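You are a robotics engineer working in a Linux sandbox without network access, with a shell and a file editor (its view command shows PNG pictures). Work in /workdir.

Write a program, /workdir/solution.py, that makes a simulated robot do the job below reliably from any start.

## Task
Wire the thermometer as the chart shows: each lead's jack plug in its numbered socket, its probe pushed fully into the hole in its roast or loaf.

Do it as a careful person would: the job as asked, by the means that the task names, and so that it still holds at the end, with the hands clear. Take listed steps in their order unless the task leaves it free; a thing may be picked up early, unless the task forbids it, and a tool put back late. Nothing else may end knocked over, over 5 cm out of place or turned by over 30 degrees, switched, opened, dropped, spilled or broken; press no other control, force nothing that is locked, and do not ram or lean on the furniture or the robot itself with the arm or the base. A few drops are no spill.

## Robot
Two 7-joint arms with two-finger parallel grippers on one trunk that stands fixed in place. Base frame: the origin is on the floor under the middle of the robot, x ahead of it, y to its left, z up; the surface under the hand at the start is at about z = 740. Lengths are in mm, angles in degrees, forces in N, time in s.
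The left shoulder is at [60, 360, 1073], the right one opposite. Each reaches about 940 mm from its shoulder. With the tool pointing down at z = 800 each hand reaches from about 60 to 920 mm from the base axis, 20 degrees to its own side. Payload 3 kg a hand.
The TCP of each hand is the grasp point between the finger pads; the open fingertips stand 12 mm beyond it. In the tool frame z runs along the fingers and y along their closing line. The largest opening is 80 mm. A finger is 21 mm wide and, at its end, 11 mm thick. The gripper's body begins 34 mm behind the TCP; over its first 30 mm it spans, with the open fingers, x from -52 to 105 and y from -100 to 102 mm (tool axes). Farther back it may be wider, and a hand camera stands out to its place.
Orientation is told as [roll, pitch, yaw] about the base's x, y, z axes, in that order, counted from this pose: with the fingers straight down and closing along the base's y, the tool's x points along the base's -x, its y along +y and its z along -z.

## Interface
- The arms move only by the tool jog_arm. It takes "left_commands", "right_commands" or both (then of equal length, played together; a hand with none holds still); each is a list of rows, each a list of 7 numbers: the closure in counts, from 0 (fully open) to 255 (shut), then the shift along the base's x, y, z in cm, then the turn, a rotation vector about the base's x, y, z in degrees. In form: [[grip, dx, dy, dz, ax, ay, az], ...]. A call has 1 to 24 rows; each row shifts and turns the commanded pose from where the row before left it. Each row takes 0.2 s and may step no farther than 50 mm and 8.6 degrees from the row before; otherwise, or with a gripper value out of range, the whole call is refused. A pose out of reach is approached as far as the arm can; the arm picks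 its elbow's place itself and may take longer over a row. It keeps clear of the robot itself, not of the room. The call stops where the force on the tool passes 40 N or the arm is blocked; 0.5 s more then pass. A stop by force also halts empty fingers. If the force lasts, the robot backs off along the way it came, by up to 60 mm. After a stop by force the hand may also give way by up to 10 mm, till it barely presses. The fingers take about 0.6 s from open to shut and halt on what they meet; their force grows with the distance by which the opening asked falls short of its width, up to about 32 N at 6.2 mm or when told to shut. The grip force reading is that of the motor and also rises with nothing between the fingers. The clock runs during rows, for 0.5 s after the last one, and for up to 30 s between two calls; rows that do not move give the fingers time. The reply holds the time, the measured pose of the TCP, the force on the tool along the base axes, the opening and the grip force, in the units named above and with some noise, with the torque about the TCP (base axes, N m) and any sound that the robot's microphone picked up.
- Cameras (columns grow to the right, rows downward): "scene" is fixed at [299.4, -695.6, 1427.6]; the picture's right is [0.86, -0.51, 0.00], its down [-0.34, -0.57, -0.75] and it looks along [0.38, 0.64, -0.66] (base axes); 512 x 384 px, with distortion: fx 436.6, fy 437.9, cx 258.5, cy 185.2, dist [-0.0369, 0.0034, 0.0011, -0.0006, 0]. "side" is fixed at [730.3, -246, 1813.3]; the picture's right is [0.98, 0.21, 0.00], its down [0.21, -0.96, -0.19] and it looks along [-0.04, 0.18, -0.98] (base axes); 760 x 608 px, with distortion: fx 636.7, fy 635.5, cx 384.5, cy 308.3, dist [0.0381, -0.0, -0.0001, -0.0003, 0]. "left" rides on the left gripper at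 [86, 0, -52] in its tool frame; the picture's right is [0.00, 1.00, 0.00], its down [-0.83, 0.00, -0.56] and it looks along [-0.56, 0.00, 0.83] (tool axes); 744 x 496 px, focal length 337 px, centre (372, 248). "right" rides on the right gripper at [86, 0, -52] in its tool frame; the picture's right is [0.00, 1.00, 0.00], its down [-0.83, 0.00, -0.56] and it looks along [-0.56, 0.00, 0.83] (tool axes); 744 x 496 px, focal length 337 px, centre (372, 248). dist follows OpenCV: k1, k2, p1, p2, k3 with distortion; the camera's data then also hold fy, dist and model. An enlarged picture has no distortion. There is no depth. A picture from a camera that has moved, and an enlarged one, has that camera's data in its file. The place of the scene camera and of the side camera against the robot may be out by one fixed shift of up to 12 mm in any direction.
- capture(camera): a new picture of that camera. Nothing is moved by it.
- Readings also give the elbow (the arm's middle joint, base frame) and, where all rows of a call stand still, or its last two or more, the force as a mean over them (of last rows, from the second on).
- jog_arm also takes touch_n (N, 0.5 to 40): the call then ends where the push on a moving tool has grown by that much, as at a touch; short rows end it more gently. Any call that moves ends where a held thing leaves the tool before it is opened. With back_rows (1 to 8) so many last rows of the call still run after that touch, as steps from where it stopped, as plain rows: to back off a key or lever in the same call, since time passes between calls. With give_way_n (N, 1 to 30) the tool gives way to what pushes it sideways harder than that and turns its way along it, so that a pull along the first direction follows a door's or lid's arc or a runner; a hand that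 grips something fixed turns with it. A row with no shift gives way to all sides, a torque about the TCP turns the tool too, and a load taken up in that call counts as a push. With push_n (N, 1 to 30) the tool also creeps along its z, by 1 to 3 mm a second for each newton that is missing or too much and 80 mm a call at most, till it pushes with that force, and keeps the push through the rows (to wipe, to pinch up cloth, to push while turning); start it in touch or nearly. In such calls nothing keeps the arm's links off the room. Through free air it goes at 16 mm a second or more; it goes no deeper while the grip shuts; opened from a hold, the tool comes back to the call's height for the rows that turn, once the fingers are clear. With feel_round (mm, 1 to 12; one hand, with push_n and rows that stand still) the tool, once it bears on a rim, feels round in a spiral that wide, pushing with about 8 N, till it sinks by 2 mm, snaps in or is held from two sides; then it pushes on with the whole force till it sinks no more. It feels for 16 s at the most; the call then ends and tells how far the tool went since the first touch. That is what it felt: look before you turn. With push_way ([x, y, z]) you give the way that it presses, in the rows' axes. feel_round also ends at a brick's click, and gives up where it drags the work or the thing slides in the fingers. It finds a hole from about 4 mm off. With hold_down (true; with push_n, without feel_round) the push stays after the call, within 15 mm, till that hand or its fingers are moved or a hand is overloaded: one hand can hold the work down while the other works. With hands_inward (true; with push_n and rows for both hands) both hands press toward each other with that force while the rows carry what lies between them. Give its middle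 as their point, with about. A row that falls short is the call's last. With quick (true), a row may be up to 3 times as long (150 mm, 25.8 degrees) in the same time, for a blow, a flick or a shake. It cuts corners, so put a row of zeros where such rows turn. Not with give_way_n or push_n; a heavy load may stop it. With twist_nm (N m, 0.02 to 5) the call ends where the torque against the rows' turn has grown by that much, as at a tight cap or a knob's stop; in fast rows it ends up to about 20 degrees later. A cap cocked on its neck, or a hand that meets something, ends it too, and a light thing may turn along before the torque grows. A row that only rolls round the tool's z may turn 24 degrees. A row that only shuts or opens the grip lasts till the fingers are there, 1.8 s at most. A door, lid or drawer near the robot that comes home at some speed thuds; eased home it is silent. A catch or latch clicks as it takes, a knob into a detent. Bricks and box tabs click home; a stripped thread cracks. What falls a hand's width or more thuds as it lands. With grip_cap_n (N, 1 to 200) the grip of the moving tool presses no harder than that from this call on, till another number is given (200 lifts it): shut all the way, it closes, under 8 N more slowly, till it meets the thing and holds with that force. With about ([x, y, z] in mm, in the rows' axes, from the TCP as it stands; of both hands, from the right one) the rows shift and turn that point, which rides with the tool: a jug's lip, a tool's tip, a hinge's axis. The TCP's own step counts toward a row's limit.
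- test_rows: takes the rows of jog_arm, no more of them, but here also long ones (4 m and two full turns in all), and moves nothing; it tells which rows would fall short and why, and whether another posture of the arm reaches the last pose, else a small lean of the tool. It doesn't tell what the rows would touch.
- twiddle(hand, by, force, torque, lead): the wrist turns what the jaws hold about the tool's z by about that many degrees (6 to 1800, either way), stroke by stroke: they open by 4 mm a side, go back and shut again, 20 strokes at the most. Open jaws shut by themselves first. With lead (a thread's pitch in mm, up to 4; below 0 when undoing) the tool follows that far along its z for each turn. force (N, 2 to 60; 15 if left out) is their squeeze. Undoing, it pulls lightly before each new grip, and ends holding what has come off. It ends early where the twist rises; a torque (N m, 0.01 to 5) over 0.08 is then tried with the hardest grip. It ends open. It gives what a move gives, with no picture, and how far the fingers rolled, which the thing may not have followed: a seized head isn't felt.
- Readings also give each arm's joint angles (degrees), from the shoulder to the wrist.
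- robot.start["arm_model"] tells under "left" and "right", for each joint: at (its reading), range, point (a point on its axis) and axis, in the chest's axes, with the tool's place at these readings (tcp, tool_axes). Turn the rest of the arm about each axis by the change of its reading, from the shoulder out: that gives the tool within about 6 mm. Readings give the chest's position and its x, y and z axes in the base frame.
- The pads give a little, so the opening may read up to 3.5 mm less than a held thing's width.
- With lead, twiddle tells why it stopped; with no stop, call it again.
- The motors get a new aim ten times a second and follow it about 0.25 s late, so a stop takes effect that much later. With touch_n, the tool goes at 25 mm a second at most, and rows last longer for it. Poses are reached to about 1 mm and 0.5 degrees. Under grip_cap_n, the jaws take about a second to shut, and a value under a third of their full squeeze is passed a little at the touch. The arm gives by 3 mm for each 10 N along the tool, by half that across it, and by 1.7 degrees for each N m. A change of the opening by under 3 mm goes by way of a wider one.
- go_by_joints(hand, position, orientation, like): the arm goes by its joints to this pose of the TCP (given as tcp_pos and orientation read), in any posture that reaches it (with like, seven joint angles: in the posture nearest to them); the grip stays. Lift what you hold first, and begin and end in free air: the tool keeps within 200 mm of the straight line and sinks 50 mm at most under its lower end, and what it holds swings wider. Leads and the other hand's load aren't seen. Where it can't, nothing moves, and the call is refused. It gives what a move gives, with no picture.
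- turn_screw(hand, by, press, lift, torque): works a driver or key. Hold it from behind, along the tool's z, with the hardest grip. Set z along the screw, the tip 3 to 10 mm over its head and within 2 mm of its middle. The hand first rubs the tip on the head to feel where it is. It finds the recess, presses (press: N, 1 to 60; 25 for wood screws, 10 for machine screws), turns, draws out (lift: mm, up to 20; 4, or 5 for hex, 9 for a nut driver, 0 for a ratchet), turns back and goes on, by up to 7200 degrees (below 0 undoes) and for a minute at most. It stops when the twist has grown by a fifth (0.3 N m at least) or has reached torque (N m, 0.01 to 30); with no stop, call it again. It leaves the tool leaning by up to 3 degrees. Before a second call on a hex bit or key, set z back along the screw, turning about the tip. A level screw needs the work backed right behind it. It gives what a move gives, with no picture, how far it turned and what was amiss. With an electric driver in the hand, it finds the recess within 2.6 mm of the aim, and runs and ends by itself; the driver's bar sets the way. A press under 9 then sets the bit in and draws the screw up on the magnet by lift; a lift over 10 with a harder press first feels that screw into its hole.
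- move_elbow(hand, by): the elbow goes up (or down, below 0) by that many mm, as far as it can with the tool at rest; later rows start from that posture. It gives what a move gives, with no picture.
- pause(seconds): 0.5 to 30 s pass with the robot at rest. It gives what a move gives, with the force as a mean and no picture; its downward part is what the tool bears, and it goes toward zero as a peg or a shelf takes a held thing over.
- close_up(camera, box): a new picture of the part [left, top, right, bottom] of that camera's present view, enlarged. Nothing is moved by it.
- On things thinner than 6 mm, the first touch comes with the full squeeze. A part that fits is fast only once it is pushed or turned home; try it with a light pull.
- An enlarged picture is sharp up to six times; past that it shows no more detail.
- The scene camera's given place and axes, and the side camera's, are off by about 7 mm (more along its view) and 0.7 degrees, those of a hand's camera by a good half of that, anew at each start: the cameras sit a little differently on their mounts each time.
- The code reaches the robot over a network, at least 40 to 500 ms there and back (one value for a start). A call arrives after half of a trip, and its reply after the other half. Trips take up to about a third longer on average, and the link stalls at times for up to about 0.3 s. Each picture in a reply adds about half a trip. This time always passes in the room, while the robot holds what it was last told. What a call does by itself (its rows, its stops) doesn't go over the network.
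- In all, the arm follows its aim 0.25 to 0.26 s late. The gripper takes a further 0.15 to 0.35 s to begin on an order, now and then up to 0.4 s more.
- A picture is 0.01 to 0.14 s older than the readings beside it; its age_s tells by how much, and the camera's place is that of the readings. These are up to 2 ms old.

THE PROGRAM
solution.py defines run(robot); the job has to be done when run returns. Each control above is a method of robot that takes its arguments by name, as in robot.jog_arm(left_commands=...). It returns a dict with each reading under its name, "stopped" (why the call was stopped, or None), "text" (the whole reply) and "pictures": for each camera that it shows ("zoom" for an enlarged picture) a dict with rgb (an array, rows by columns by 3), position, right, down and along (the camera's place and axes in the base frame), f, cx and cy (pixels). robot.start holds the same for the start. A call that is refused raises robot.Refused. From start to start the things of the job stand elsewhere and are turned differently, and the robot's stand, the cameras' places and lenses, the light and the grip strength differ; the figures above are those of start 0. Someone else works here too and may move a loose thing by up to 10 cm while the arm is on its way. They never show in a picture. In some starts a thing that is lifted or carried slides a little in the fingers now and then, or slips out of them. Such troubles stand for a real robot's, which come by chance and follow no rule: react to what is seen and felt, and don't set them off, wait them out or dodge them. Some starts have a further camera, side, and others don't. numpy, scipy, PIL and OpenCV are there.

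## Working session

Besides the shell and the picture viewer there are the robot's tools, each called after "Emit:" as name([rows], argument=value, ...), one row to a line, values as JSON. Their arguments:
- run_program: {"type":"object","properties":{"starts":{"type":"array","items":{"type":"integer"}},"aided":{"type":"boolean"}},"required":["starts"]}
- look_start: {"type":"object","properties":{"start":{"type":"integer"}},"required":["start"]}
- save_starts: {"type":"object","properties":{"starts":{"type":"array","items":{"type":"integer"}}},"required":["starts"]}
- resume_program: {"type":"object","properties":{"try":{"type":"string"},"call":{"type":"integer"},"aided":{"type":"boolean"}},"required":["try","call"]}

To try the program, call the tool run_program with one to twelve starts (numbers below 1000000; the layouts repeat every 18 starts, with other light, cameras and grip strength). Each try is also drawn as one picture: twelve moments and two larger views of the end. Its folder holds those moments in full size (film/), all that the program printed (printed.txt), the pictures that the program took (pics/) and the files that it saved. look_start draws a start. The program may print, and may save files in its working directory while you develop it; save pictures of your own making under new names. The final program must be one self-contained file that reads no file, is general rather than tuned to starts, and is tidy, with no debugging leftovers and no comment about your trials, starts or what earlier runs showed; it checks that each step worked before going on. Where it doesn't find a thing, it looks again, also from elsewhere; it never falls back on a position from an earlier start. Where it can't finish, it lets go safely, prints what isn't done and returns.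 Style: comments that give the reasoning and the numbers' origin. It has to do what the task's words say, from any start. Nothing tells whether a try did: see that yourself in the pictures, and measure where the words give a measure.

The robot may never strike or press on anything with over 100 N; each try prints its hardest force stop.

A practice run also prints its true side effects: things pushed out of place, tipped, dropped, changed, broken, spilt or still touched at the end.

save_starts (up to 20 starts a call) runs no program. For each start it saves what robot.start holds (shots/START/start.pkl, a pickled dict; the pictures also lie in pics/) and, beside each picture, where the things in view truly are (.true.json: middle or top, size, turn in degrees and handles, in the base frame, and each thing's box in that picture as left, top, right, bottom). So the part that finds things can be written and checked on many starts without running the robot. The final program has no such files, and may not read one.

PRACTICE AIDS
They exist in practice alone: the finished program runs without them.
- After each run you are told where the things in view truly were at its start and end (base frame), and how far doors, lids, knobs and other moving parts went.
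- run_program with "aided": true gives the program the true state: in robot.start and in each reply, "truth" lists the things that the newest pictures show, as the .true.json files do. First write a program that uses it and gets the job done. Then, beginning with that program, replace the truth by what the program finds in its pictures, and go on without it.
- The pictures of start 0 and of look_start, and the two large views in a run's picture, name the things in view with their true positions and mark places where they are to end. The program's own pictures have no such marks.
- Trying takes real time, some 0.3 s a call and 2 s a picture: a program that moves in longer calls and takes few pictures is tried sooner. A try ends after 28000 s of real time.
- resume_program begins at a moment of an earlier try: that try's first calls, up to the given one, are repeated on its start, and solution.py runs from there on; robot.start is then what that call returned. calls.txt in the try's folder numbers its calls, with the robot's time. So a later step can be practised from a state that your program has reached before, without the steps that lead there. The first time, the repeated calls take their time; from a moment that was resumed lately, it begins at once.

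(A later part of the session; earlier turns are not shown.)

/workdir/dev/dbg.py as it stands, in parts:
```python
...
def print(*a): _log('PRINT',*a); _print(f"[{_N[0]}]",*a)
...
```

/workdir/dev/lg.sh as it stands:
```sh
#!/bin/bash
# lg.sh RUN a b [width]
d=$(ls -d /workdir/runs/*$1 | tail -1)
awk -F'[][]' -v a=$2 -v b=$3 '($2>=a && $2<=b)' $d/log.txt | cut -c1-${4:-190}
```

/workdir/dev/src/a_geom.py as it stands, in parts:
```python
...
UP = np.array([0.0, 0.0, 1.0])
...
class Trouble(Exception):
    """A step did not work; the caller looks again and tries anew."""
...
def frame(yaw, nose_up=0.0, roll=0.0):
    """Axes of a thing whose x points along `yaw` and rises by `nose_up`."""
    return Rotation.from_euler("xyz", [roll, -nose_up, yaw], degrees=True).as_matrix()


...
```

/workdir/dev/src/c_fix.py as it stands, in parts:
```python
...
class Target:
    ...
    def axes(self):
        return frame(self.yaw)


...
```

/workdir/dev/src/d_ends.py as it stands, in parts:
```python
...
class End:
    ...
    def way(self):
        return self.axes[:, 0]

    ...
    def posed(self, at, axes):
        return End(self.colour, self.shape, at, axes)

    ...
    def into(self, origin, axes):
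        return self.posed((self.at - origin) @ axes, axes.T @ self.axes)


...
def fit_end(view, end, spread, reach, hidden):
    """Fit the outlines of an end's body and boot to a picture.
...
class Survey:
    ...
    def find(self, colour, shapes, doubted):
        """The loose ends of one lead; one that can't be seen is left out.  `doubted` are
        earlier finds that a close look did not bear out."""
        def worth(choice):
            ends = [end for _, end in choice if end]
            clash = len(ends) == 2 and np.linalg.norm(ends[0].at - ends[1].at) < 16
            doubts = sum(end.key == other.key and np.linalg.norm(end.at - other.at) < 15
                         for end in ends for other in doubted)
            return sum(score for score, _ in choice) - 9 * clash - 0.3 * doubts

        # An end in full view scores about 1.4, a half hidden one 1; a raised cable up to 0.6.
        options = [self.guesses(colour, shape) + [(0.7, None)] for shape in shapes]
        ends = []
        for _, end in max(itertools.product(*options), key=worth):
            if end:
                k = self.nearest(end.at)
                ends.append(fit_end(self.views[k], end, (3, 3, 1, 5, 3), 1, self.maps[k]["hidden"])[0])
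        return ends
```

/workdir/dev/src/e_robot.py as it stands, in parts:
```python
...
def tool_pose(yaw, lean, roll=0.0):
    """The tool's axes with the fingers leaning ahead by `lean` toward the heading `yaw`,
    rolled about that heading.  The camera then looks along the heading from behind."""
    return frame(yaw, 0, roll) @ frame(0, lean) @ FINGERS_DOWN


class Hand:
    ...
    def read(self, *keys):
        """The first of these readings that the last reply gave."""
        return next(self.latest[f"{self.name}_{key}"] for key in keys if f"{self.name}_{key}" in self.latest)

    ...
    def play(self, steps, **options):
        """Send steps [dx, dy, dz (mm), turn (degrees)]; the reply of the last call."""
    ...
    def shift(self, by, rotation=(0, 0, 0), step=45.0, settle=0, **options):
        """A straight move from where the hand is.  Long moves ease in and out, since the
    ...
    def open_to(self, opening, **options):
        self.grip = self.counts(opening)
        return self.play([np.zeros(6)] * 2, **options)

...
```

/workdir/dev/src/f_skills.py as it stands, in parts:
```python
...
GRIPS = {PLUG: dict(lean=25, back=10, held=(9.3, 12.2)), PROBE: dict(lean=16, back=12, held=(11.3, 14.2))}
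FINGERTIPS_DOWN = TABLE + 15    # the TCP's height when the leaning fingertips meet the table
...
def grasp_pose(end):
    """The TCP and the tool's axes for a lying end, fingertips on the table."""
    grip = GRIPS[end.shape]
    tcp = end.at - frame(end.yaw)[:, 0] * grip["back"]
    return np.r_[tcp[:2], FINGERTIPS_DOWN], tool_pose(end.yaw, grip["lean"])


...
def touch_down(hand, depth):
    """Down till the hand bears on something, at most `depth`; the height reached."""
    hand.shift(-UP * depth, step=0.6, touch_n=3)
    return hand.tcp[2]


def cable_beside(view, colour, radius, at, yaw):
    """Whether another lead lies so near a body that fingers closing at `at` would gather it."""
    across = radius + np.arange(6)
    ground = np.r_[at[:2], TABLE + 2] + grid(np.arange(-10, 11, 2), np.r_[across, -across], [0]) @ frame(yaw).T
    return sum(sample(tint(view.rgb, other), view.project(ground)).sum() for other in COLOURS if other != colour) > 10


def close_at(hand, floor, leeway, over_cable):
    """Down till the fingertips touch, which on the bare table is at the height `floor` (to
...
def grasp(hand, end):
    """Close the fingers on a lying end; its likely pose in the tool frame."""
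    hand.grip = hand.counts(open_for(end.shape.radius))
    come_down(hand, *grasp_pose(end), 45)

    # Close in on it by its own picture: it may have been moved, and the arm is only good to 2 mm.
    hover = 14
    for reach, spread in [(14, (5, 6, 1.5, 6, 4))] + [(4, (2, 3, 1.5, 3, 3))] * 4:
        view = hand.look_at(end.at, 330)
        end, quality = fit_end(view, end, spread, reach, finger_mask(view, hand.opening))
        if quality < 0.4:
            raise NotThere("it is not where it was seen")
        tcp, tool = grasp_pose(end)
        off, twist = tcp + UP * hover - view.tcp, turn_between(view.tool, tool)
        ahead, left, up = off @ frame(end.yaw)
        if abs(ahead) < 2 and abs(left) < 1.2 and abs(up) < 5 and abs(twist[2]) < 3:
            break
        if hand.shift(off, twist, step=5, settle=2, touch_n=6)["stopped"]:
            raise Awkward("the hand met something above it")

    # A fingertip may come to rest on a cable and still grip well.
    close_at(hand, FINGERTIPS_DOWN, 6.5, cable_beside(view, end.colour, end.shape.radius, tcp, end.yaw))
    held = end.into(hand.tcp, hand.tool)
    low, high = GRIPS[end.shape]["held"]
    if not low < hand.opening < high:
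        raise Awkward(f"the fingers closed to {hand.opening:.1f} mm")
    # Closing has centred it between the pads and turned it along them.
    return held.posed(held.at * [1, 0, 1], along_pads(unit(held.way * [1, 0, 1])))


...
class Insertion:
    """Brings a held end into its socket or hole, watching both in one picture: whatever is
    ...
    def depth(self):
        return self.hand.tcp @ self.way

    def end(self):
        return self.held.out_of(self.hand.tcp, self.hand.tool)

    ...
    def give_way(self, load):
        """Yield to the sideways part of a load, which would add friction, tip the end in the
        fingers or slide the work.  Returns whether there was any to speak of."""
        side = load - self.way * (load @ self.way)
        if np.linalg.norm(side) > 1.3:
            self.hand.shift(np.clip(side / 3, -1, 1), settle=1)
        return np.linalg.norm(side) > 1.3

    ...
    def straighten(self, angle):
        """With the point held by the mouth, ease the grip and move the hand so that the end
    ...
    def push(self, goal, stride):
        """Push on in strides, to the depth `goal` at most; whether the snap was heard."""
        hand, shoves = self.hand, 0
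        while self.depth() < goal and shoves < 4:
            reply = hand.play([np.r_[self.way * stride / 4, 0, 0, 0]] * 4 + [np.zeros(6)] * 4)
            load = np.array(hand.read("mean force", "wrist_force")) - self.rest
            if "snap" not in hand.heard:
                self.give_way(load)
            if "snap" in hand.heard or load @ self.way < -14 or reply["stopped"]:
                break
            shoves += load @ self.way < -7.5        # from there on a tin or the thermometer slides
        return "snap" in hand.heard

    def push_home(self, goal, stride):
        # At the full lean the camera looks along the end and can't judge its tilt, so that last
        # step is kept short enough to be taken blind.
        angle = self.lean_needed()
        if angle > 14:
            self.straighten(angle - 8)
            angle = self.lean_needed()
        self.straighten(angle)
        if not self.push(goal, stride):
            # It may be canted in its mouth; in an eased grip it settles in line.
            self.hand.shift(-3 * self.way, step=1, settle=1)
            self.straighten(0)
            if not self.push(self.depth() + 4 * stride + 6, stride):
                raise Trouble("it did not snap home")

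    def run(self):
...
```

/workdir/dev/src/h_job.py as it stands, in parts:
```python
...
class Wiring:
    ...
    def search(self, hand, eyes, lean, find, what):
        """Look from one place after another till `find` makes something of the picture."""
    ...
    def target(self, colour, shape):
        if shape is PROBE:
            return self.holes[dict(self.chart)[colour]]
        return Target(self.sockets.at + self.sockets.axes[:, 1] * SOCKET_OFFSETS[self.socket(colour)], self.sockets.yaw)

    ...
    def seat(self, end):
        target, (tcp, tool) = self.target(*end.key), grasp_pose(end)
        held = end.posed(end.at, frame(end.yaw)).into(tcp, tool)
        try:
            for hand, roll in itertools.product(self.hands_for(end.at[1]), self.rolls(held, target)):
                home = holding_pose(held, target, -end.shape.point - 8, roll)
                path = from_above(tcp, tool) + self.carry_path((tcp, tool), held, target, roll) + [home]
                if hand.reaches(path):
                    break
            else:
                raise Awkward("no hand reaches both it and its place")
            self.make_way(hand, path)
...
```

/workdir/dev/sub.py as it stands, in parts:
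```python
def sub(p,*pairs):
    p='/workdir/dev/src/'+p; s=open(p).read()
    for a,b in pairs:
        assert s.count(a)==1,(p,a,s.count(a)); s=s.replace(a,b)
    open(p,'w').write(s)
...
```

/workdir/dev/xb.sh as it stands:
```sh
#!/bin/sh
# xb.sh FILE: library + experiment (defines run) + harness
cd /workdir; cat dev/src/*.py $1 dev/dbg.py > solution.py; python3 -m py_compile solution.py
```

```bash
cd /workdir && cat > dev/ps.py <<'E'
import glob,re,sys,collections,numpy as np
C=collections.defaultdict(collections.Counter)
for d in sorted(sum([glob.glob(f'runs/{p}_*') for p in sys.argv[1:]],[])):
    L=open(d+'/log.txt').read().split('\n')
    idx=[i for i,l in enumerate(L) if ' STEP ' in l]+[len(L)]
    for a,b in zip(idx,idx[1:]):
        if 'STEP seat' not in L[a]: continue
        kind='plug' if 'plug' in L[a] else 'probe'
        s=''
        for l in L[a:b]:
            m=re.search(r'push_home>(\w+) \w (\d+) g .* F \[(\S+) +(\S+)',l)
            if m and m[1]=='push':
                f=np.hypot(float(m[3]),0); s+='S' if 'snap' in l else 'H' if f>7.5 else '.'
            elif m and m[1]=='straighten' and 'grip_=2 ' in l and s: s+='|'
            elif m and m[1]=='rock': s+='R'+'S'*('snap' in l)
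            elif 'snap' in l and 'PRINT' not in l: s+='s'
        if s:
            if len(sys.argv)==2 or '|' in s or 'R' in s: print(d[5:],L[a].split()[0],kind,s)
            C[kind][s.replace('.','')]+=1
for k in C: print(k,dict(C[k].most_common()))
E
python3 dev/ps.py 029 031 032
```

```text
029_start42 [189] plug .............|||........H
029_start43 [16] plug ...HHHH|.S
031_start46 [18] plug ..HHHH|HHHS
031_start46 [104] plug .HHHH|........
031_start48 [264] probe H...HH|HHHH
031_start48 [360] probe ....HHHH|H
031_start48 [489] probe .....HHHH|HHHS
031_start63 [180] plug ..HHHH|.HHS
032_start54 [563] probe .HH.HH|HHHH
032_start54 [635] probe ..............|S
032_start57 [114] plug ..HHHH|.S
032_start57 [268] plug ...HHHH|.S
032_start60 [331] probe ....HHHH|.HHS
032_start61 [382] plug ..HHHH|HHHHH
032_start61 [1139] probe ......HHHH|....S
032_start61 [1283] probe ...........H|.S
032_start62 [115] plug .....H.HH.|HH.S
032_start64 [197] plug ..H..H.HH|.H.HHH
plug {'S': 101, 'HS': 27, 'HHS': 4, 's': 4, 'HHHH|S': 3, '|||H': 1, 'HHHH|HHHS': 1, 'HHHH|': 1, 'HHHH|HHS': 1, 'HHHH|HHHHH': 1, 'HHH|HHS': 1, 'HHHH|HHHH': 1, 'HHHS': 1, 'Hs': 1}
probe {'S': 134, 'HS': 2, 's': 2, 'HHHHS': 1, 'HHH|HHHH': 1, 'HHHH|H': 1, 'HHHH|HHHS': 1, 'HHHH|HHHH': 1, '|S': 1, 'HHHH|HHS': 1, 'HHHH|S': 1, 'H|S': 1}
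```

```bash
cd /workdir && cat dev/sub.py && python3 - <<'E'
import sys; sys.path.insert(0,'/workdir/dev')
from sub import *
sub('f_skills.py',
('''    """The TCP and the tool's axes for a lying end, fingertips on the table."""
    grip = GRIPS[end.shape]
    tcp = end.at''','''    """The TCP and the tool's axes for a lying end: fingertips on the table, unless its stiff
    cable holds it tipped onto its point.  The hand then tips along and grips it in the air."""
    grip = GRIPS[end.shape]
    if end.nose_up < -6:
        behind = [-grip["back"], 0, FINGERTIPS_DOWN - end.shape.lying - 1]
        return end.at + frame(end.yaw, end.nose_up) @ behind, tool_pose(end.yaw, grip["lean"] + end.nose_up)
    tcp = end.at'''),
('''abs(up) < 5 and abs(twist[2]) < 3:''','''abs(up) < 5 and np.linalg.norm(twist) < 3:'''),
('''    # A fingertip may come to rest on a cable and still grip well.
    close_at(hand, FINGERTIPS_DOWN, 6.5, cable_beside(view, end.colour, end.shape.radius, tcp, end.yaw))
''','''    if tcp[2] > FINGERTIPS_DOWN:
        touch_down(hand, view.tcp[2] - tcp[2])
        hand.open_to(0)
    else:       # a fingertip may come to rest on a cable and still grip well
        close_at(hand, FINGERTIPS_DOWN, 6.5, cable_beside(view, end.colour, end.shape.radius, tcp, end.yaw))
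'''),
('''        while self.depth() < goal and shoves < 4:
''','''        while "snap" not in hand.heard and self.depth() < goal and shoves < 3:
'''),
('''            if "snap" not in hand.heard:
                self.give_way(load)
            if "snap" in hand.heard or load @ self.way < -14 or reply["stopped"]:
                break
''','''            if "snap" not in hand.heard:
                self.give_way(load)
            if load @ self.way < -14 or reply["stopped"]:
                break
'''),
('''    def push_home(self, goal, stride):
''','''    def rock(self, axis):
        """An end that is canted by 3 degrees or more jams short of home.  Rocked about the mouth
        under a push too light to slide the work, it slips on as it passes through the line."""
        steps = [np.r_[0, 0, 0, axis * way] for way in np.repeat((0.9, -0.9, -0.9, 0.9), 6)]
        self.hand.play(steps, push_n=6, push_way=self.way.tolist(), about=(self.target.at - self.hand.tcp).tolist())

    def push_home(self, goal, stride):
'''),
('''        if not self.push(goal, stride):
            # It may be canted in its mouth; in an eased grip it settles in line.
            self.hand.shift(-3 * self.way, step=1, settle=1)
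            self.straighten(0)
            if not self.push(self.depth() + 4 * stride + 6, stride):
                raise Trouble("it did not snap home")
''','''        left = self.target.axes[:, 1]
        for axis in (left, UP, -left):
            if self.push(goal, stride):
                return
            self.rock(axis)
            self.hand.shift(-2 * self.way, step=1, settle=1)
            self.straighten(0)          # in an eased grip it settles in line
            goal = self.depth() + 2 * stride + 6
        if not self.push(goal, stride):
            raise Trouble("it did not snap home")
'''))
sub('d_ends.py',
('''                ends.append(fit_end(self.views[k], end, (3, 3, 1, 5, 3), 1, self.maps[k]["hidden"])[0])
''','''                end = fit_end(self.views[k], end, (3, 3, 1, 5, 3), 1, self.maps[k]["hidden"])[0]
                ends.append(end.posed(end.at, frame(end.yaw)))      # a tilt does not show from so far
'''))
sub('h_job.py',('''        held = end.posed(end.at, frame(end.yaw)).into(tcp, tool)
''','''        held = end.into(tcp, tool)
'''))
E
cat > dev/x7.py <<'E'


# inject a cant before the push home
_push0=Insertion.push; _cnt=[0]
def _push(s,goal,stride):
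    if _tb.extract_stack()[-2].name=='push_home' and not getattr(s,'done',0):
        s.done=1; _cnt[0]+=1
        a=(4.5,-4.5,-3.5,3.5)[_cnt[0]%4]
        s.hand.play([np.r_[0,0,0,s.target.axes[:,1]*a/3]]*3+[np.zeros(6)],about=(s.target.at+3*s.way-s.hand.tcp).tolist())
    return _push0(s,goal,stride)
Insertion.push=_push
E
dev/xb.sh dev/x7.py
```

```text
def sub(p,*pairs):
    p='/workdir/dev/src/'+p; s=open(p).read()
    for a,b in pairs:
        assert s.count(a)==1,(p,a,s.count(a)); s=s.replace(a,b)
    open(p,'w').write(s)
def between(p,a,b,new):
    p='/workdir/dev/src/'+p; s=open(p).read(); assert s.count(a)==1,(a,s.count(a)); i=s.index(a); j=s.index(b,i) if b else len(s)
    open(p,'w').write(s[:i]+new+s[j:])
```

Emit:
run_program(starts=[61,64,54,48,42,57], aided=true)

```text
start 61: the program ran to its end; ended at 1881 s after 840 calls; force stops 0; side effects: none; picture: runs/038_start61/film.png
truly, at the start (base frame, mm): blue probe lead middle [623.0, 105.0, 742.0]; blue jack plug middle [606.0, 374.0, 746.0], turned -172.0 degrees; blue probe middle [650.0, -189.0, 747.0], turned 3.0 degrees; yellow probe lead middle [542.0, 108.0, 742.0]; yellow jack plug middle [547.0, -163.0, 746.0], turned -177.0 degrees; yellow probe middle [536.0, 404.0, 747.0], turned 0.0 degrees; green probe lead middle [680.0, 108.0, 742.0]; green jack plug middle [683.0, -163.0, 746.0], turned -178.0 degrees; green probe middle [677.0, 404.0, 747.0], turned 0.0 degrees; red probe lead middle [632.0, 20.0, 743.0]; red jack plug middle [660.0, 282.0, 746.0], turned -163.0 degrees; red probe middle [589.0, -271.0, 747.0], turned -10.0 degrees; bread loaf middle [826.0, 207.0, 794.0], turned -90.0 degrees; beef roast middle [820.0, 347.0, 786.0], turned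 -90.0 degrees; roasting tin middle [824.0, 277.0, 749.0], turned -90.0 degrees; small trussed chicken middle [628.0, 574.0, 785.0], turned -90.0 degrees
truly, at the end (base frame, mm): blue probe lead middle [662.0, -81.0, 765.0]; blue jack plug middle [779.0, 50.0, 788.0], turned 99.0 degrees; blue probe middle [764.0, -183.0, 785.0], turned -85.0 degrees; yellow probe lead middle [645.0, 66.0, 762.0]; yellow jack plug middle [784.0, 12.0, 788.0], turned -80.0 degrees; yellow probe middle [770.0, 210.0, 785.0], turned -91.0 degrees; green probe lead middle [673.0, 67.0, 750.0]; green jack plug middle [791.0, -25.0, 788.0], turned -131.0 degrees; green probe middle [663.0, 337.0, 748.0], turned 10.0 degrees; red probe lead middle [668.0, -166.0, 758.0]; red jack plug middle [796.0, -62.0, 788.0], turned -83.0 degrees; red probe middle [647.0, -437.0, 748.0], turned 1.0 degrees; beef roast middle [834.0, 343.0, 786.0], turned -85.0 degrees; meat loaf middle [843.0, -315.0, 780.0], turned -86.0 degrees; bread loaf middle [861.0, 209.0, 794.0], turned -90.0 degrees; pork roast middle [849.0, -176.0, 782.0], turned -85.0 degrees
[394] red plug: it did not snap home
[446] red plug: it is not where it was seen
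[840] Not done: green plug, green probe, red plug, red probe
16:s-bl 88:m-yr 107:s-yl 158:m-br 179:r-gl 192:s-gl 245:m-yr 264:r-rl 277:s-rl 408:r-rl 421:m-rl 442:s-rl 459:s-rl 581:s-yr 671:r-br 694:m-rr 723:s-br 809:m-rr

start 64: the program ran to its end; ended at 1477 s after 783 calls; force stops 0; side effects: th tin0 was pushed out of place; picture: runs/038_start64/film.png
truly, at the start (base frame, mm): blue probe lead middle [659.0, -19.0, 742.0]; blue jack plug middle [662.0, 252.0, 746.0], turned -179.0 degrees; blue probe middle [657.0, -315.0, 747.0], turned -1.0 degrees; yellow probe lead middle [553.0, 119.0, 742.0]; yellow jack plug middle [535.0, -151.0, 746.0], turned 178.0 degrees; yellow probe middle [573.0, 414.0, 747.0], turned -5.0 degrees; green probe lead middle [679.0, 111.0, 742.0]; green jack plug middle [669.0, -160.0, 746.0], turned 180.0 degrees; green probe middle [690.0, 406.0, 747.0], turned -3.0 degrees; red probe lead middle [569.0, -19.0, 742.0]; red jack plug middle [590.0, 251.0, 746.0], turned 178.0 degrees; red probe middle [547.0, -314.0, 747.0], turned -5.0 degrees; meat loaf middle [823.0, -266.0, 780.0], turned -90.0 degrees; pork roast middle [820.0, -126.0, 782.0], turned -90.0 degrees; roasting tin middle [823.0, -196.0, 749.0], turned -90.0 degrees; bread loaf middle [825.0, 244.0, 794.0], turned -90.0 degrees
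truly, at the end (base frame, mm): blue probe lead middle [638.0, -29.0, 759.0]; blue jack plug middle [771.0, 117.0, 788.0], turned 92.0 degrees; blue probe middle [755.0, -125.0, 785.0], turned -90.0 degrees; yellow probe lead middle [663.0, 135.0, 757.0]; yellow jack plug middle [772.0, 79.0, 788.0], turned 103.0 degrees; yellow probe middle [816.0, 260.0, 785.0], turned 59.0 degrees; green probe lead middle [706.0, 200.0, 757.0]; green jack plug middle [773.0, 41.0, 788.0], turned 94.0 degrees; green probe middle [839.0, 378.0, 785.0], turned 91.0 degrees; red probe lead middle [642.0, -102.0, 757.0]; red jack plug middle [775.0, 4.0, 788.0], turned -88.0 degrees; red probe middle [750.0, -264.0, 785.0], turned 127.0 degrees; meat loaf middle [839.0, -264.0, 780.0], turned -90.0 degrees; pork roast middle [840.0, -125.0, 782.0], turned -90.0 degrees; roasting tin middle [825.0, -196.0, 749.0], turned -90.0 degrees; bread loaf middle [906.0, 248.0, 794.0], turned -98.0 degrees
[551] green probe: it did not snap home
[678] yellow probe: it is not where it was seen
[691] Going by the last sight, since the food on the left was not found
[783] Not done: yellow probe
16:s-yl 86:s-rl 141:r-bl 154:s-bl 207:r-gl 220:s-gl 272:s-yr 366:r-br 379:s-br 456:r-gr 469:s-gr 573:s-gr 653:m-rr 674:s-yr 705:s-rr

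start 54: the program ran to its end; ended at 1342 s after 685 calls; force stops 0; side effects: none; picture: runs/038_start54/film.png
truly, at the start (base frame, mm): blue probe lead middle [671.0, -105.0, 742.0]; blue jack plug middle [672.0, 166.0, 746.0], turned -179.0 degrees; blue probe middle [675.0, -401.0, 747.0], turned -1.0 degrees; yellow probe lead middle [606.0, 49.0, 743.0]; yellow jack plug middle [569.0, -220.0, 746.0], turned -103.0 degrees; yellow probe middle [647.0, 341.0, 747.0], turned -9.0 degrees; green probe lead middle [662.0, -2.0, 744.0]; green jack plug middle [693.0, -263.0, 746.0], turned 169.0 degrees; green probe middle [600.0, 286.0, 747.0], turned 3.0 degrees; red probe lead middle [565.0, -77.0, 742.0]; red jack plug middle [543.0, 193.0, 746.0], turned -174.0 degrees; red probe middle [588.0, -372.0, 747.0], turned 4.0 degrees; bread loaf middle [868.0, 164.0, 794.0], turned -84.0 degrees; beef roast middle [846.0, 302.0, 786.0], turned -84.0 degrees; grey thermometer middle [813.0, -40.0, 804.0], turned -90.0 degrees
truly, at the end (base frame, mm): blue probe lead middle [675.0, -108.0, 759.0]; blue jack plug middle [763.0, 16.0, 788.0], turned -25.0 degrees; blue probe middle [806.0, -253.0, 785.0], turned -98.0 degrees; yellow probe lead middle [651.0, 52.0, 758.0]; yellow jack plug middle [764.0, -22.0, 788.0], turned 94.0 degrees; yellow probe middle [806.0, 158.0, 785.0], turned 96.0 degrees; green probe lead middle [638.0, 7.0, 753.0]; green jack plug middle [761.0, -60.0, 788.0], turned 90.0 degrees; green probe middle [550.0, 261.0, 748.0], turned -166.0 degrees; red probe lead middle [660.0, -186.0, 756.0]; red jack plug middle [763.0, -98.0, 788.0], turned 61.0 degrees; red probe middle [784.0, -376.0, 785.0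], turned -118.0 degrees; beef roast middle [857.0, 299.0, 786.0], turned -80.0 degrees; meat loaf middle [870.0, -393.0, 780.0], turned -101.0 degrees; bread loaf middle [895.0, 168.0, 794.0], turned -83.0 degrees; pork roast middle [891.0, -264.0, 782.0], turned -98.0 degrees
[314] green plug: it slipped out of the fingers
[685] Not done: green plug, green probe
16:s-bl 99:s-rl 157:s-yl 227:r-gl 240:s-gl 338:r-br 361:s-br 452:s-rr 547:m-gr 578:r-yr 601:s-yr

start 48: the program ran to its end; ended at 4369 s after 2385 calls; force stops 0; side effects: th tin0 was pushed out of place; picture: runs/038_start48/film.png
truly, at the start (base frame, mm): blue probe lead middle [648.0, -19.0, 742.0]; blue jack plug middle [658.0, 251.0, 746.0], turned 180.0 degrees; blue probe middle [638.0, -315.0, 747.0], turned -3.0 degrees; yellow probe lead middle [543.0, -126.0, 742.0]; yellow jack plug middle [548.0, -397.0, 746.0], turned -177.0 degrees; yellow probe middle [538.0, 170.0, 747.0], turned 0.0 degrees; green probe lead middle [682.0, -189.0, 742.0]; green jack plug middle [695.0, -460.0, 746.0], turned -176.0 degrees; green probe middle [670.0, 107.0, 747.0], turned 2.0 degrees; red probe lead middle [598.0, -159.0, 742.0]; red jack plug middle [601.0, 112.0, 746.0], turned -179.0 degrees; red probe middle [595.0, -455.0, 747.0], turned -1.0 degrees; beef roast middle [839.0, 227.0, 786.0], turned -90.0 degrees; bread loaf middle [847.0, 87.0, 794.0], turned -90.0 degrees; roasting tin middle [844.0, 157.0, 749.0], turned -90.0 degrees; small trussed chicken middle [628.0, 474.0, 785.0], turned -90.0 degrees
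truly, at the end (base frame, mm): blue probe lead middle [678.0, -111.0, 759.0]; blue jack plug middle [769.0, -26.0, 788.0], turned -96.0 degrees; blue probe middle [825.0, -280.0, 785.0], turned -89.0 degrees; yellow probe lead middle [611.0, 25.0, 749.0]; yellow jack plug middle [764.0, -64.0, 788.0], turned -100.0 degrees; yellow probe middle [610.0, 287.0, 747.0], turned -12.0 degrees; green probe lead middle [642.0, 1.0, 754.0]; green jack plug middle [760.0, -102.0, 788.0], turned 83.0 degrees; green probe middle [700.0, 220.0, 747.0], turned -35.0 degrees; red probe lead middle [684.0, -230.0, 757.0]; red jack plug middle [757.0, -140.0, 788.0], turned 85.0 degrees; red probe middle [820.0, -411.0, 785.0], turned 89.0 degrees; meat loaf middle [907.0, -413.0, 780.0], turned -91.0 degrees; small trussed chicken middle [628.0, 474.0, 785.0], turned -90.0 degrees; pork roast middle [909.0, -279.0, 782.0], turned -89.0 degrees; beef roast middle [928.0, 244.0, 786.0], turned -75.0 degrees
 since the food on the left was not found
[1661] yellow probe: its place is not where it was seen
[1675] Going by the last sight, since the food on the left was not found
[1710] green probe: its place is not where it was seen
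[1724] Going by the last sight, since the food on the left was not found
[1758] yellow probe: its place is not where it was seen
[1772] Going by the last sight, since the food on the left was not found
[1811] green probe: its place is not where it was seen
[1825] Going by the last sight, since the food on the left was not found
[1856] yellow probe: its place is not where it was seen
[1870] Going by the last sight, since the food on the left was not found
[1907] green probe: its place is not where it was seen
[1921] Going by the last sight, since the food on the left was not found
[1952] yellow probe: its place is not where it was seen
[1966] Going by the last sight, since the food on the left was not found
[1997] green probe: its place is not where it was seen
[2011] Going by the last sight, since the food on the left was not found
[2042] yellow probe: its place is not where it was seen
[2056] Going by the last sight, since the food on the left was not found
[2093] green probe: its place is not where it was seen
[2107] Going by the last sight, since the food on the left was not found
[2139] yellow probe: its place is not where it was seen
[2153] Going by the last sight, since the food on the left was not found
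[2188] green probe: its place is not where it was seen
[2202] Going by the last sight, since the food on the left was not found
[2233] yellow probe: its place is not where it was seen
[2247] Going by the last sight, since the food on the left was not found
[2284] green probe: its place is not where it was seen
[2298] Going by the last sight, since the food on the left was not found
[2329] yellow probe: its place is not where it was seen
[2343] Going by the last sight, since the food on the left was not found
[2381] green probe: its place is not where it was seen
[2385] Not done: yellow probe, green probe
22:s-yl 89:m-yr 110:s-rl 175:r-gl 188:s-gl 238:r-bl 251:s-bl 281:s-bl 342:s-br 420:s-rr 495:s-yr 601:s-yr 716:s-yr 814:m-gr 846:s-gr 966:s-gr 1017:s-gr 1063:s-yr 1111:s-gr 1163:s-yr 1211:s-gr 1257:s-yr 1302:s-gr 1350:s-yr 1396:s-gr 1448:s-yr 1494:s-gr 1542:s-yr 1588:s-gr 1634:s-yr 1679:s-gr 1728:s-yr 1776:s-gr 1829:s-yr 1874:s-gr 1925:s-yr 1970:s-gr 2015:s-yr 2060:s-gr 2111:s-yr 2157:s-gr 2206:s-yr 2251:s-gr 2302:s-yr 2347:s-gr

start 42: the program ran to its end; ended at 1129 s after 617 calls; force stops 0; side effects: none; picture: runs/038_start42/film.png
truly, at the start (base frame, mm): blue probe lead middle [643.0, -60.0, 743.0]; blue jack plug middle [633.0, 210.0, 746.0], turned -177.0 degrees; blue probe middle [670.0, -354.0, 747.0], turned 3.0 degrees; yellow probe lead middle [608.0, 81.0, 742.0]; yellow jack plug middle [624.0, -189.0, 746.0], turned -174.0 degrees; yellow probe middle [592.0, 377.0, 747.0], turned 2.0 degrees; green probe lead middle [646.0, -19.0, 742.0]; green jack plug middle [634.0, -287.0, 746.0], turned -176.0 degrees; green probe middle [672.0, 274.0, 747.0], turned -6.0 degrees; red probe lead middle [583.0, -85.0, 742.0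]; red jack plug middle [580.0, 186.0, 746.0], turned -177.0 degrees; red probe middle [587.0, -381.0, 747.0], turned 0.0 degrees; meat loaf middle [838.0, -313.0, 780.0], turned -88.0 degrees; bread loaf middle [853.0, 199.0, 794.0], turned -85.0 degrees; pork roast middle [830.0, -173.0, 782.0], turned -88.0 degrees; beef roast middle [834.0, 338.0, 786.0], turned -85.0 degrees
truly, at the end (base frame, mm): blue probe lead middle [651.0, -69.0, 760.0]; blue jack plug middle [763.0, 60.0, 788.0], turned 6.0 degrees; blue probe middle [777.0, -183.0, 785.0], turned -85.0 degrees; yellow probe lead middle [627.0, 92.0, 760.0]; yellow jack plug middle [766.0, 22.0, 788.0], turned -94.0 degrees; yellow probe middle [783.0, 195.0, 785.0], turned -47.0 degrees; green probe lead middle [669.0, 125.0, 761.0]; green jack plug middle [768.0, -16.0, 788.0], turned 94.0 degrees; green probe middle [783.0, 329.0, 785.0], turned 102.0 degrees; red probe lead middle [636.0, -177.0, 759.0]; red jack plug middle [769.0, -54.0, 788.0], turned -84.0 degrees; red probe middle [784.0, -312.0, 785.0], turned 108.0 degrees; beef roast middle [864.0, 336.0, 786.0], turned -85.0 degrees; meat loaf middle [871.0, -309.0, 780.0], turned -88.0 degrees; bread loaf middle [873.0, 201.0, 794.0], turned -86.0 degrees; pork roast middle [862.0, -176.0, 782.0], turned -85.0 degrees
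[617] Not done: red plug
16:s-bl 82:s-gl 147:s-yl 204:s-rl 302:s-yr 376:s-gr 437:r-br 450:s-br 523:s-rr

start 57: the program ran to its end; ended at 4798 s after 2713 calls; force stops 2, the hardest at 40 N; side effects: th tin0 was pushed out of place; picture: runs/038_start57/film.png
truly, at the start (base frame, mm): blue probe lead middle [646.0, -23.0, 742.0]; blue jack plug middle [640.0, 248.0, 746.0], turned -177.0 degrees; blue probe middle [654.0, -319.0, 747.0], turned 1.0 degrees; yellow probe lead middle [595.0, 62.0, 742.0]; yellow jack plug middle [583.0, -209.0, 746.0], turned 179.0 degrees; yellow probe middle [610.0, 358.0, 747.0], turned -4.0 degrees; green probe lead middle [689.0, 56.0, 742.0]; green jack plug middle [680.0, -215.0, 746.0], turned 180.0 degrees; green probe middle [699.0, 352.0, 747.0], turned -3.0 degrees; red probe lead middle [563.0, -19.0, 742.0]; red jack plug middle [577.0, 251.0, 746.0], turned 179.0 degrees; red probe middle [548.0, -315.0, 747.0], turned -4.0 degrees; bread loaf middle [842.0, 208.0, 794.0], turned -86.0 degrees; beef roast middle [826.0, 348.0, 786.0], turned -86.0 degrees; roasting tin middle [835.0, 278.0, 749.0], turned -86.0 degrees; grey thermometer middle [813.0, 10.0, 804.0], turned -90.0 degrees
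truly, at the end (base frame, mm): blue probe lead middle [647.0, -57.0, 759.0]; blue jack plug middle [763.0, 68.0, 788.0], turned 83.0 degrees; blue probe middle [809.0, -192.0, 785.0], turned -140.0 degrees; yellow probe lead middle [587.0, 177.0, 752.0]; yellow jack plug middle [762.0, 30.0, 788.0], turned -96.0 degrees; yellow probe middle [614.0, 427.0, 748.0], turned -42.0 degrees; green probe lead middle [659.0, 105.0, 753.0]; green jack plug middle [758.0, -8.0, 788.0], turned -115.0 degrees; green probe middle [732.0, 351.0, 748.0], turned -50.0 degrees; red probe lead middle [646.0, -166.0, 759.0]; red jack plug middle [755.0, -45.0, 788.0], turned 51.0 degrees; red probe middle [800.0, -324.0, 785.0], turned -136.0 degrees; meat loaf middle [888.0, -327.0, 780.0], turned -92.0 degrees; pork roast middle [893.0, -192.0, 782.0], turned -90.0 degrees; roasting tin middle [877.0, -259.0, 749.0], turned -91.0 degrees; bread loaf middle [922.0, 221.0, 794.0], turned -95.0 degrees
 probe: a finger landed on something
[1550] Going by the last sight, since the food on the left was not found
[1629] yellow probe: the needle did not find the hole
[1643] Going by the last sight, since the food on the left was not found
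[1655] green probe: a finger landed on something
[1668] Going by the last sight, since the food on the left was not found
[1736] yellow probe: the needle did not find the hole
[1750] Going by the last sight, since the food on the left was not found
[1771] green probe: it caught on something while it was carried
[1785] Going by the last sight, since the food on the left was not found
[1860] yellow probe: the needle did not find the hole
[1874] Going by the last sight, since the food on the left was not found
[1883] green probe: the hand met something on its way down
[1896] Going by the last sight, since the food on the left was not found
[1976] yellow probe: the needle did not find the hole
[1990] Going by the last sight, since the food on the left was not found
[2014] green probe: it caught on something while it was carried
[2028] Going by the last sight, since the food on the left was not found
[2089] yellow probe: it could not be lined up
[2103] Going by the last sight, since the food on the left was not found
[2125] green probe: it caught on something while it was carried
[2139] Going by the last sight, since the food on the left was not found
[2212] yellow probe: the needle did not find the hole
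[2312] yellow probe: it did not snap home
[2429] green probe: it did not snap home
[2443] Going by the last sight, since the food on the left was not found
[2476] yellow probe: its place is not where it was seen
[2490] Going by the last sight, since the food on the left was not found
[2581] green probe: it did not snap home
[2595] Going by the last sight, since the food on the left was not found
[2626] yellow probe: its place is not where it was seen
[2640] Going by the last sight, since the food on the left was not found
[2709] green probe: it could not be lined up
[2713] Not done: yellow probe, green probe
16:s-bl 88:s-yl 149:s-rl 203:r-gl 215:s-gl 269:s-yr 387:s-br 461:s-gr 483:s-rr 550:m-gr 569:m-gr 590:s-yr 714:s-yr 759:m-gr 780:s-yr 826:s-yr 873:s-yr 919:s-yr 966:m-gr 988:s-yr 1033:s-gr 1053:s-yr 1137:s-yr 1254:s-yr 1347:s-yr 1436:s-yr 1529:s-gr 1554:s-yr 1647:s-gr 1672:s-yr 1754:s-gr 1789:s-yr 1878:m-gr 1900:s-yr 1994:s-gr 2032:s-yr 2107:s-gr 2143:s-yr 2222:s-yr 2322:m-yr 2341:s-gr 2447:s-yr 2494:s-gr 2599:s-yr 2644:s-gr
```

```bash
cd /workdir; python3 dev/ps.py 038 | cut -c1-200; sed -n '/def blocks/,/def hands_for/p' dev/src/h_job.py
```

```text
038_start42 [16] plug R|s
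038_start42 [82] plug R|s
038_start42 [147] plug s
038_start42 [204] plug R|s
038_start42 [302] probe R|R|s
038_start42 [376] probe s
038_start42 [450] probe R|s
038_start42 [523] probe R|R|s
038_start48 [22] plug R|s
038_start48 [110] plug R|s
038_start48 [188] plug s
038_start48 [281] plug R|s
038_start48 [342] probe R|R|s
038_start48 [420] probe R|R|s
038_start48 [495] probe R|R|R|
038_start48 [601] probe R|R|R|
038_start48 [716] probe R|R|R|
038_start48 [846] probe R|R|R|
038_start54 [16] plug R|s
038_start54 [99] plug RS|
038_start54 [157] plug R|s
038_start54 [240] plug R|
038_start54 [361] probe R|R|s
038_start54 [452] probe R|R|s
038_start54 [601] probe R|R|s
038_start57 [16] plug R|s
038_start57 [88] plug RS|
038_start57 [149] plug s
038_start57 [215] plug s
038_start57 [269] probe R|R|R|
038_start57 [387] probe R|R|s
038_start57 [483] probe R|RS|
038_start57 [590] probe R|R|R|
038_start57 [2222] probe R|R|R|
038_start57 [2341] probe R|R|R|
038_start57 [2494] probe R|R|R|
038_start61 [16] plug R|s
038_start61 [107] plug s
038_start61 [192] plug s
038_start61 [277] plug R|R|R|
038_start61 [459] plug R|R|RS|
038_start61 [581] probe R|R|RS|
038_start61 [723] probe R|R|s
038_start64 [16] plug R|s
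038_start64 [86] plug s
038_start64 [154] plug s
038_start64 [220] plug s
038_start64 [272] probe R|R|R|s
038_start64 [379] probe R|R|s
038_start64 [469] probe R|R|R|
038_start64 [573] probe R|RS|
038_start64 [705] probe R|s
plug {'R|s': 11, 's': 9, 'RS|': 2, 'R|': 1, 'R|R|R|': 1, 'R|R|RS|': 1}
probe {'R|R|s': 10, 'R|R|R|': 10, 'R|s': 2, 'R|RS|': 2, 's': 1, 'R|R|RS|': 1, 'R|R|R|s': 1}
    def blocks(self):
        """The fixtures and the seated ends, with the stiff start of their cables."""
        return self.fixtures() + [Block("end", self.target(colour, shape), (-shape.body - 16, 0), shape.radius,
                                        self.target(colour, shape).at[2] + shape.radius) for colour, shape in self.seated]

    def survey(self):
        """The layout, from the first vantage that shows every end, or else the most."""
        seen, self.seated = [], set()
        for vantage in VANTAGES:
            for hand in self.hands.values():
                self.park(hand, vantage)
            survey = Survey([hand.look() for hand in self.hands.values()], self.fixtures(),
                            [self.at_home(*key) for key in self.snapped])
            self.seated |= {end.key for end in survey.seated}
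            seen.append((survey, [end for colour in COLOURS for end in survey.find(
                colour, [shape for shape in (PLUG, PROBE) if (colour, shape) not in self.seated], self.doubted)]))
            survey, loose = max(((survey, [end for end in ends if end.key not in self.seated]) for survey, ends in seen),
                                key=lambda sight: len(sight[1]))
            if len(self.seated) + len(loose) == len(ENDS):
                break
        for hand in self.hands.values() if len(seen) > 1 else ():
            self.park(hand)
        return Layout(survey, loose, self.blocks(), self.missed)

    # ---- choosing

    def hands_for(self, y):
```

```bash
cd /workdir && f(){ dev/lg.sh $1 $2 $3 220 | grep -vE "force r|force l|give_way|circ|off " | sed -E 's/g 255 //; s/push_home>//; s/ w [0-9.]+//' | cut -c1-150; }; f 038_start42 328 372; echo; f 038_start48 520 585
```

```text
[332] straighten l 4 [0 0 0] grip_=2 -> [702 187.4 792 ] [0 -16 4] F [0.1 0.2 -0.1] T [732 188 785] 90
[333] straighten l 3 [0 -0.1 0.1] -> [702 187.4 792 ] [0 -16 4] F [-0.1 0.1 -0.2] T [732 188 785] 90
[334] straighten l 4 [0 0 0] grip_=200 -> [701.7 185.4 793.1] [0 -16 4] F [0.3 0.3 -0 ] T [733 189 785] 90
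[335] _push l 4 [0 0 0] [0 -4 0] -> [702.6 186.2 787.7] [0 -20 4] F [0.5 -0.3 -1.6] T [733 189 782] 94
[336] _push>push l 8 [5 0.3 0 ] -> [706.8 186 788.2] [0 -20 4] F [-5 -0.4 0.3] T [737 189 783] 93
[337] _push>push l 8 [5 0.3 0 ] -> [710.6 187.8 789.5] [0 -21 4] F [-5.5 -0.7 2.2] T [741 190 783] 93
[339] _push>push l 8 [5 0.3 0 ] -> [714 186.7 788 ] [0 -21 4] F [-10.4 0.1 2.5] T [745 190 783] 92
[341] _push>push l 8 [5 0.3 0 ] -> [718.5 187.6 789.3] [0 -20 4] F [-8.2 -0.3 0.9] T [750 190 784] 92
[342] _push>push l 8 [5 0.3 0 ] -> [724.3 188.3 789.1] [0 -20 4] F [-10.5 0.4 3.4] T [754 190 784] 91
[344] rock l 24 [0 0 0] [0 0 0] push_=6 -> [726.3 190.5 791.3] [0 -21 4] F [-2.9 1 2.8] T [758 192 785] 90
[345] put_in>push_home l 3 [-2 -0.1 0 ] -> [726.3 190.6 791.6] [0 -21 4] F [1.6 0.7 3.1] T [758 192 785] 89
[349] straighten l 4 [0 0 0] grip_=2 -> [725.8 189 790.6] [0 -20 4] F [2.4 0.6 0 ] T [757 192 784] 90
[350] straighten l 7 [0.8 1.7 6.5] [0 5 0] -> [725.3 191.4 796.8] [0 -15 4] F [-2.3 -0.4 -2.3] T [756 193 789] 88
[351] straighten l 4 [0 0 0] grip_=200 -> [725.3 191.4 797 ] [0 -16 4] F [-0.3 0.2 -2.7] T [756 193 789] 88
[352] _push>push l 8 [5 0.3 0 ] -> [728.5 190.2 795.8] [0 -16 4] F [-8.2 0.1 -0.6] T [759 193 788] 88
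[353] _push>push l 8 [5 0.3 0 ] -> [733.5 191.2 795.7] [0 -16 4] F [-8 0.1 -0.4] T [764 193 788] 88
[354] _push>push l 8 [5 0.3 0 ] -> [737.8 191.4 795.9] [0 -16 4] F [-8.4 0.1 -0.6] T [769 194 788] 88
[355] rock l 24 [0 0 0] [0 0 0] push_=6 -> [740.7 191.8 795.6] [0 -16 4] F [-4.6 1 -2.6] T [770 194 788] 89
[356] put_in>push_home l 3 [-2 -0.1 0 ] -> [739.3 192.1 795.6] [0 -16 4] F [1.9 -0.7 -3 ] T [769 194 788] 89
[363] straighten l 4 [0 0 0] grip_=2 -> [738.9 193.1 792.9] [0 -16 4] F [-0.9 -0.2 -2.1] T [769 194 786] 89
[364] straighten l 3 [-0 -0.2 0.2] -> [739.3 192.3 794.7] [0 -16 4] F [-0.4 0.5 -2.1] T [769 194 785] 89
[365] straighten l 4 [0 0 0] grip_=200 -> [739.3 192.3 794.8] [0 -16 4] F [-0.2 -0.1 -2.7] T [769 194 786] 89
[366] _push>push l 8 [5 0.3 0 ] -> [743.2 192.4 794 ] [0 -16 4] F [-5.8 0.3 -1.9] T [773 194 786] 89
[368] _push>push l 8 [5 0.3 0 ] -> [746.9 193.4 792.8] [0 -16 4] F [-5.4 0 -0.2] T [777 195 785] 89
[369] _push>push l 8 [5 0.3 0 ] -> [752.3 192.6 792.1] [0 -16 4] F [-6.9 -0.2 -1.4] snap T [782 195 785] 89
[370] open_to l 2 g 181 [0 0 0] -> [752.3 192.6 792 ] [0 -16 4] F [-0.4 0.1 -0.5] T [782 195 785] 90
[371] l 5 g 181 [-20 -1.4 40 ] -> [734.3 191.7 833.6] [0 -16 4] F [-0.4 -0.8 0.3] T [782 195 785] 90
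[372] survey>park l 5 g 181 [-10 0 66.4] -> [723.1 190.9 898.9] [0 -16 4] F [0.2 -0.5 -0.3] T [782 195 785] 90

[521] straighten l 4 [0 0 0] grip_=2 -> [693.6 86.6 792.1] [0 -16 0] F [0.1 0.6 -0.5] T [725 87 785] 90
[522] straighten l 3 [-0.5 0.3 0.8] [0 0 0] -> [693 86.7 791.3] [0 -16 0] F [-0.2 0.3 -0.1] T [725 86 785] 90
[523] straighten l 4 [0 0 0] grip_=200 -> [692.9 87.2 791.7] [0 -16 0] F [-0.2 0.5 -0.7] T [725 87 785] 90
[524] _push l 4 [0 0 0] [0 3 0] -> [692.2 87.1 798.2] [0 -12 0] F [0.3 -0.7 -0.3] T [725 87 788] 86
[525] _push>push l 8 [5 -0 0] -> [695.7 86 797 ] [0 -12 0] F [-5.3 0.1 0.8] T [728 86 788] 86
[526] _push>push l 8 [5 -0 0] -> [700.9 87.5 796.9] [0 -12 0] F [-5.8 0.3 0.4] T [734 87 788] 86
[527] _push>push l 8 [5 -0 0] -> [705.7 86.7 797.1] [0 -12 0] F [-9 0.4 0.3] T [737 87 787] 86
[528] _push>push l 8 [5 -0 0] -> [710.5 86.7 796.6] [0 -12 0] F [-5.5 0.1 -0.7] T [743 87 787] 87
[529] _push>push l 8 [5 -0 0] -> [715.7 85.7 797.1] [0 -12 0] F [-8 1 -0.5] T [747 86 787] 87
[530] _push>push l 8 [5 -0 0] -> [720.1 86.6 796 ] [0 -12 0] F [-7.3 1.3 0.2] T [752 86 787] 87
[531] _push>push l 8 [5 -0 0] -> [724.4 86 796.3] [0 -12 0] F [-7.3 0 -0.3] T [757 86 787] 87
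[532] _push>push l 8 [5 -0 0] -> [728.5 84.6 795 ] [0 -12 0] F [-8.5 -0.4 -0.7] T [761 86 787] 87
[533] rock l 24 [0 0 0] [0 0 0] push_=6 -> [731 85.5 796.2] [0 -12 0] F [-5.6 -0.5 -0.6] T [763 86 788] 88
[534] put_in>push_home l 3 [-2 0 0] -> [730.8 86 796 ] [0 -12 0] F [0.1 -0.2 -2.4] T [763 87 788] 88
[541] straighten l 4 [0 0 0] grip_=2 -> [730.2 86.4 794.5] [0 -12 0] F [-0.6 -0.2 -1.1] T [762 87 786] 88
[542] straighten l 6 [-0.5 0.2 -3.2] [0 -4 0] -> [729.3 87.7 792.6] [0 -16 0] F [0 -0.1 -0.5] T [762 87 785] 90
[543] straighten l 4 [0 0 0] grip_=200 -> [729.3 87.6 792.6] [0 -16 0] F [-0.2 0.1 -0.1] T [762 87 785] 90
[544] _push>push l 8 [5 -0 0] -> [734.7 86 792.6] [0 -16 0] F [-2.8 0.1 -0.1] T [767 87 785] 90
[545] _push>push l 8 [5 -0 0] -> [737.7 86.6 792.6] [0 -15 0] F [-8 -0.3 1.4] T [770 87 785] 90
[547] _push>push l 8 [5 -0 0] -> [742.1 85.9 792.2] [0 -15 0] F [-6.6 0.5 1 ] T [775 87 785] 90
[548] _push>push l 8 [5 -0 0] -> [747.7 85.9 792 ] [0 -16 0] F [-8.8 1.5 1.1] T [779 87 785] 90
[550] rock l 24 [0 0 0] [0 0 0] push_=6 -> [749.7 86.7 792.9] [0 -15 0] F [-4.1 1.1 0.3] T [781 88 785] 90
[551] put_in>push_home l 3 [-2 0 0] -> [749.7 86.7 792.8] [0 -15 0] F [2.6 1 0.2] T [781 88 785] 90
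[557] straighten l 4 [0 0 0] grip_=2 -> [747.4 88 793 ] [0 -15 0] F [0.5 0 -0 ] T [780 88 785] 90
[558] straighten l 3 [-0 0.3 -0.2] [0 0 0] -> [747.3 88.2 793 ] [0 -16 0] F [0.2 0.2 -0.2] T [780 88 785] 90
[559] straighten l 4 [0 0 0] grip_=200 -> [747.3 88.3 792.9] [0 -16 0] F [0.1 0.4 0 ] T [780 88 785] 90
[560] _push>push l 8 [5 -0 0] -> [750.1 87.7 791.7] [0 -16 0] F [-5.6 1.3 1.8] T [783 88 785] 90
[562] _push>push l 8 [5 -0 0] -> [751.9 87.9 791 ] [0 -16 0] F [-14.7 2.1 3.3] T [785 88 785] 90
[564] rock l 24 [0 0 0] [0 0 0] push_=6 -> [752.7 89.6 791.8] [0 -15 0] F [-4.5 2.3 -1.7] T [785 90 784] 91
[565] put_in>push_home l 3 [-2 0 0] -> [753 89.4 792.1] [0 -15 0] F [1 2.4 -2.7] T [784 89 785] 91
[571] straighten l 4 [0 0 0] grip_=2 -> [752.8 89.2 792.1] [0 -16 0] F [0.9 -0.3 0.1] T [784 89 785] 91
[572] straighten l 3 [0.1 0 -0.3] [0 0 0] -> [752.9 89.3 792.3] [0 -16 0] F [-0.7 0.5 0.7] T [784 89 785] 90
[573] straighten l 4 [0 0 0] grip_=200 -> [752.9 89.3 792.2] [0 -16 0] F [-0.1 0 0.4] T [784 89 785] 90
[574] _push>push l 8 [5 -0 0] -> [754.4 90.8 792 ] [0 -16 -1] F [-10.1 2.2 1.8] T [786 89 784] 91
[576] _push>push l 8 [5 -0 0] -> [756.1 89.9 792.1] [-1 -16 -1] F [-17 2.7 3.7] T [788 90 785] 91
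[578] l 24 [-109.2 0.1 0 ] touch=12 -> [652.8 90.8 793.5] [0 -15 0] F [-0.1 -0.1 0.1] T [684 91 786] 90
[579] put_back>carry l 1 [-6.4 -4.7 -5.6] [0 -1 0] touch=8 -> [646.5 86.6 787.9] [0 -16 0] F [0.3 0.6 0 ] T [678 87 781] 91
[580] put_back>carry l 4 [-17.7 -0.5 27.1] touch=8 -> [628.8 85.2 815.3] [0 -16 0] F [0.4 0.3 0 ] T [660 86 807] 91
[581] put_back>carry l 14 [-27.1 176.2 -0.3] [0 0 78] touch=8 -> [600.5 260.2 814.9] [0 -16 78] F [0.1 -0.2 -1 ] T [609 292 808] 91
[582] put_back>carry l 1 [1.2 1.2 0.1] touch=8 -> [603 262.6 814.8] [0 -16 79] F [0.3 0.1 0.3] T [610 293 808] 91
[583] put_back>set_down l 15 [0 0 -58.3] touch=4 -> [604.4 263.1 756.7] [0 -16 79] F [1.1 0 -0.4] T [610 295 749] 91
[583] PRINT yellow probe: it did not snap home
[584] park>open_to l 2 g 185 [0 0 0] -> [604.4 263.1 756.7] [0 -16 79] F [0.1 -0.2 -0 ] T [610 294 748] 90
[585] look_again>park l 8 g 185 [-10 0 143.3] -> [592 263.1 900.5] [0 -16 79] F [0.1 0.4 0.6] T [610 294 748] 90
```

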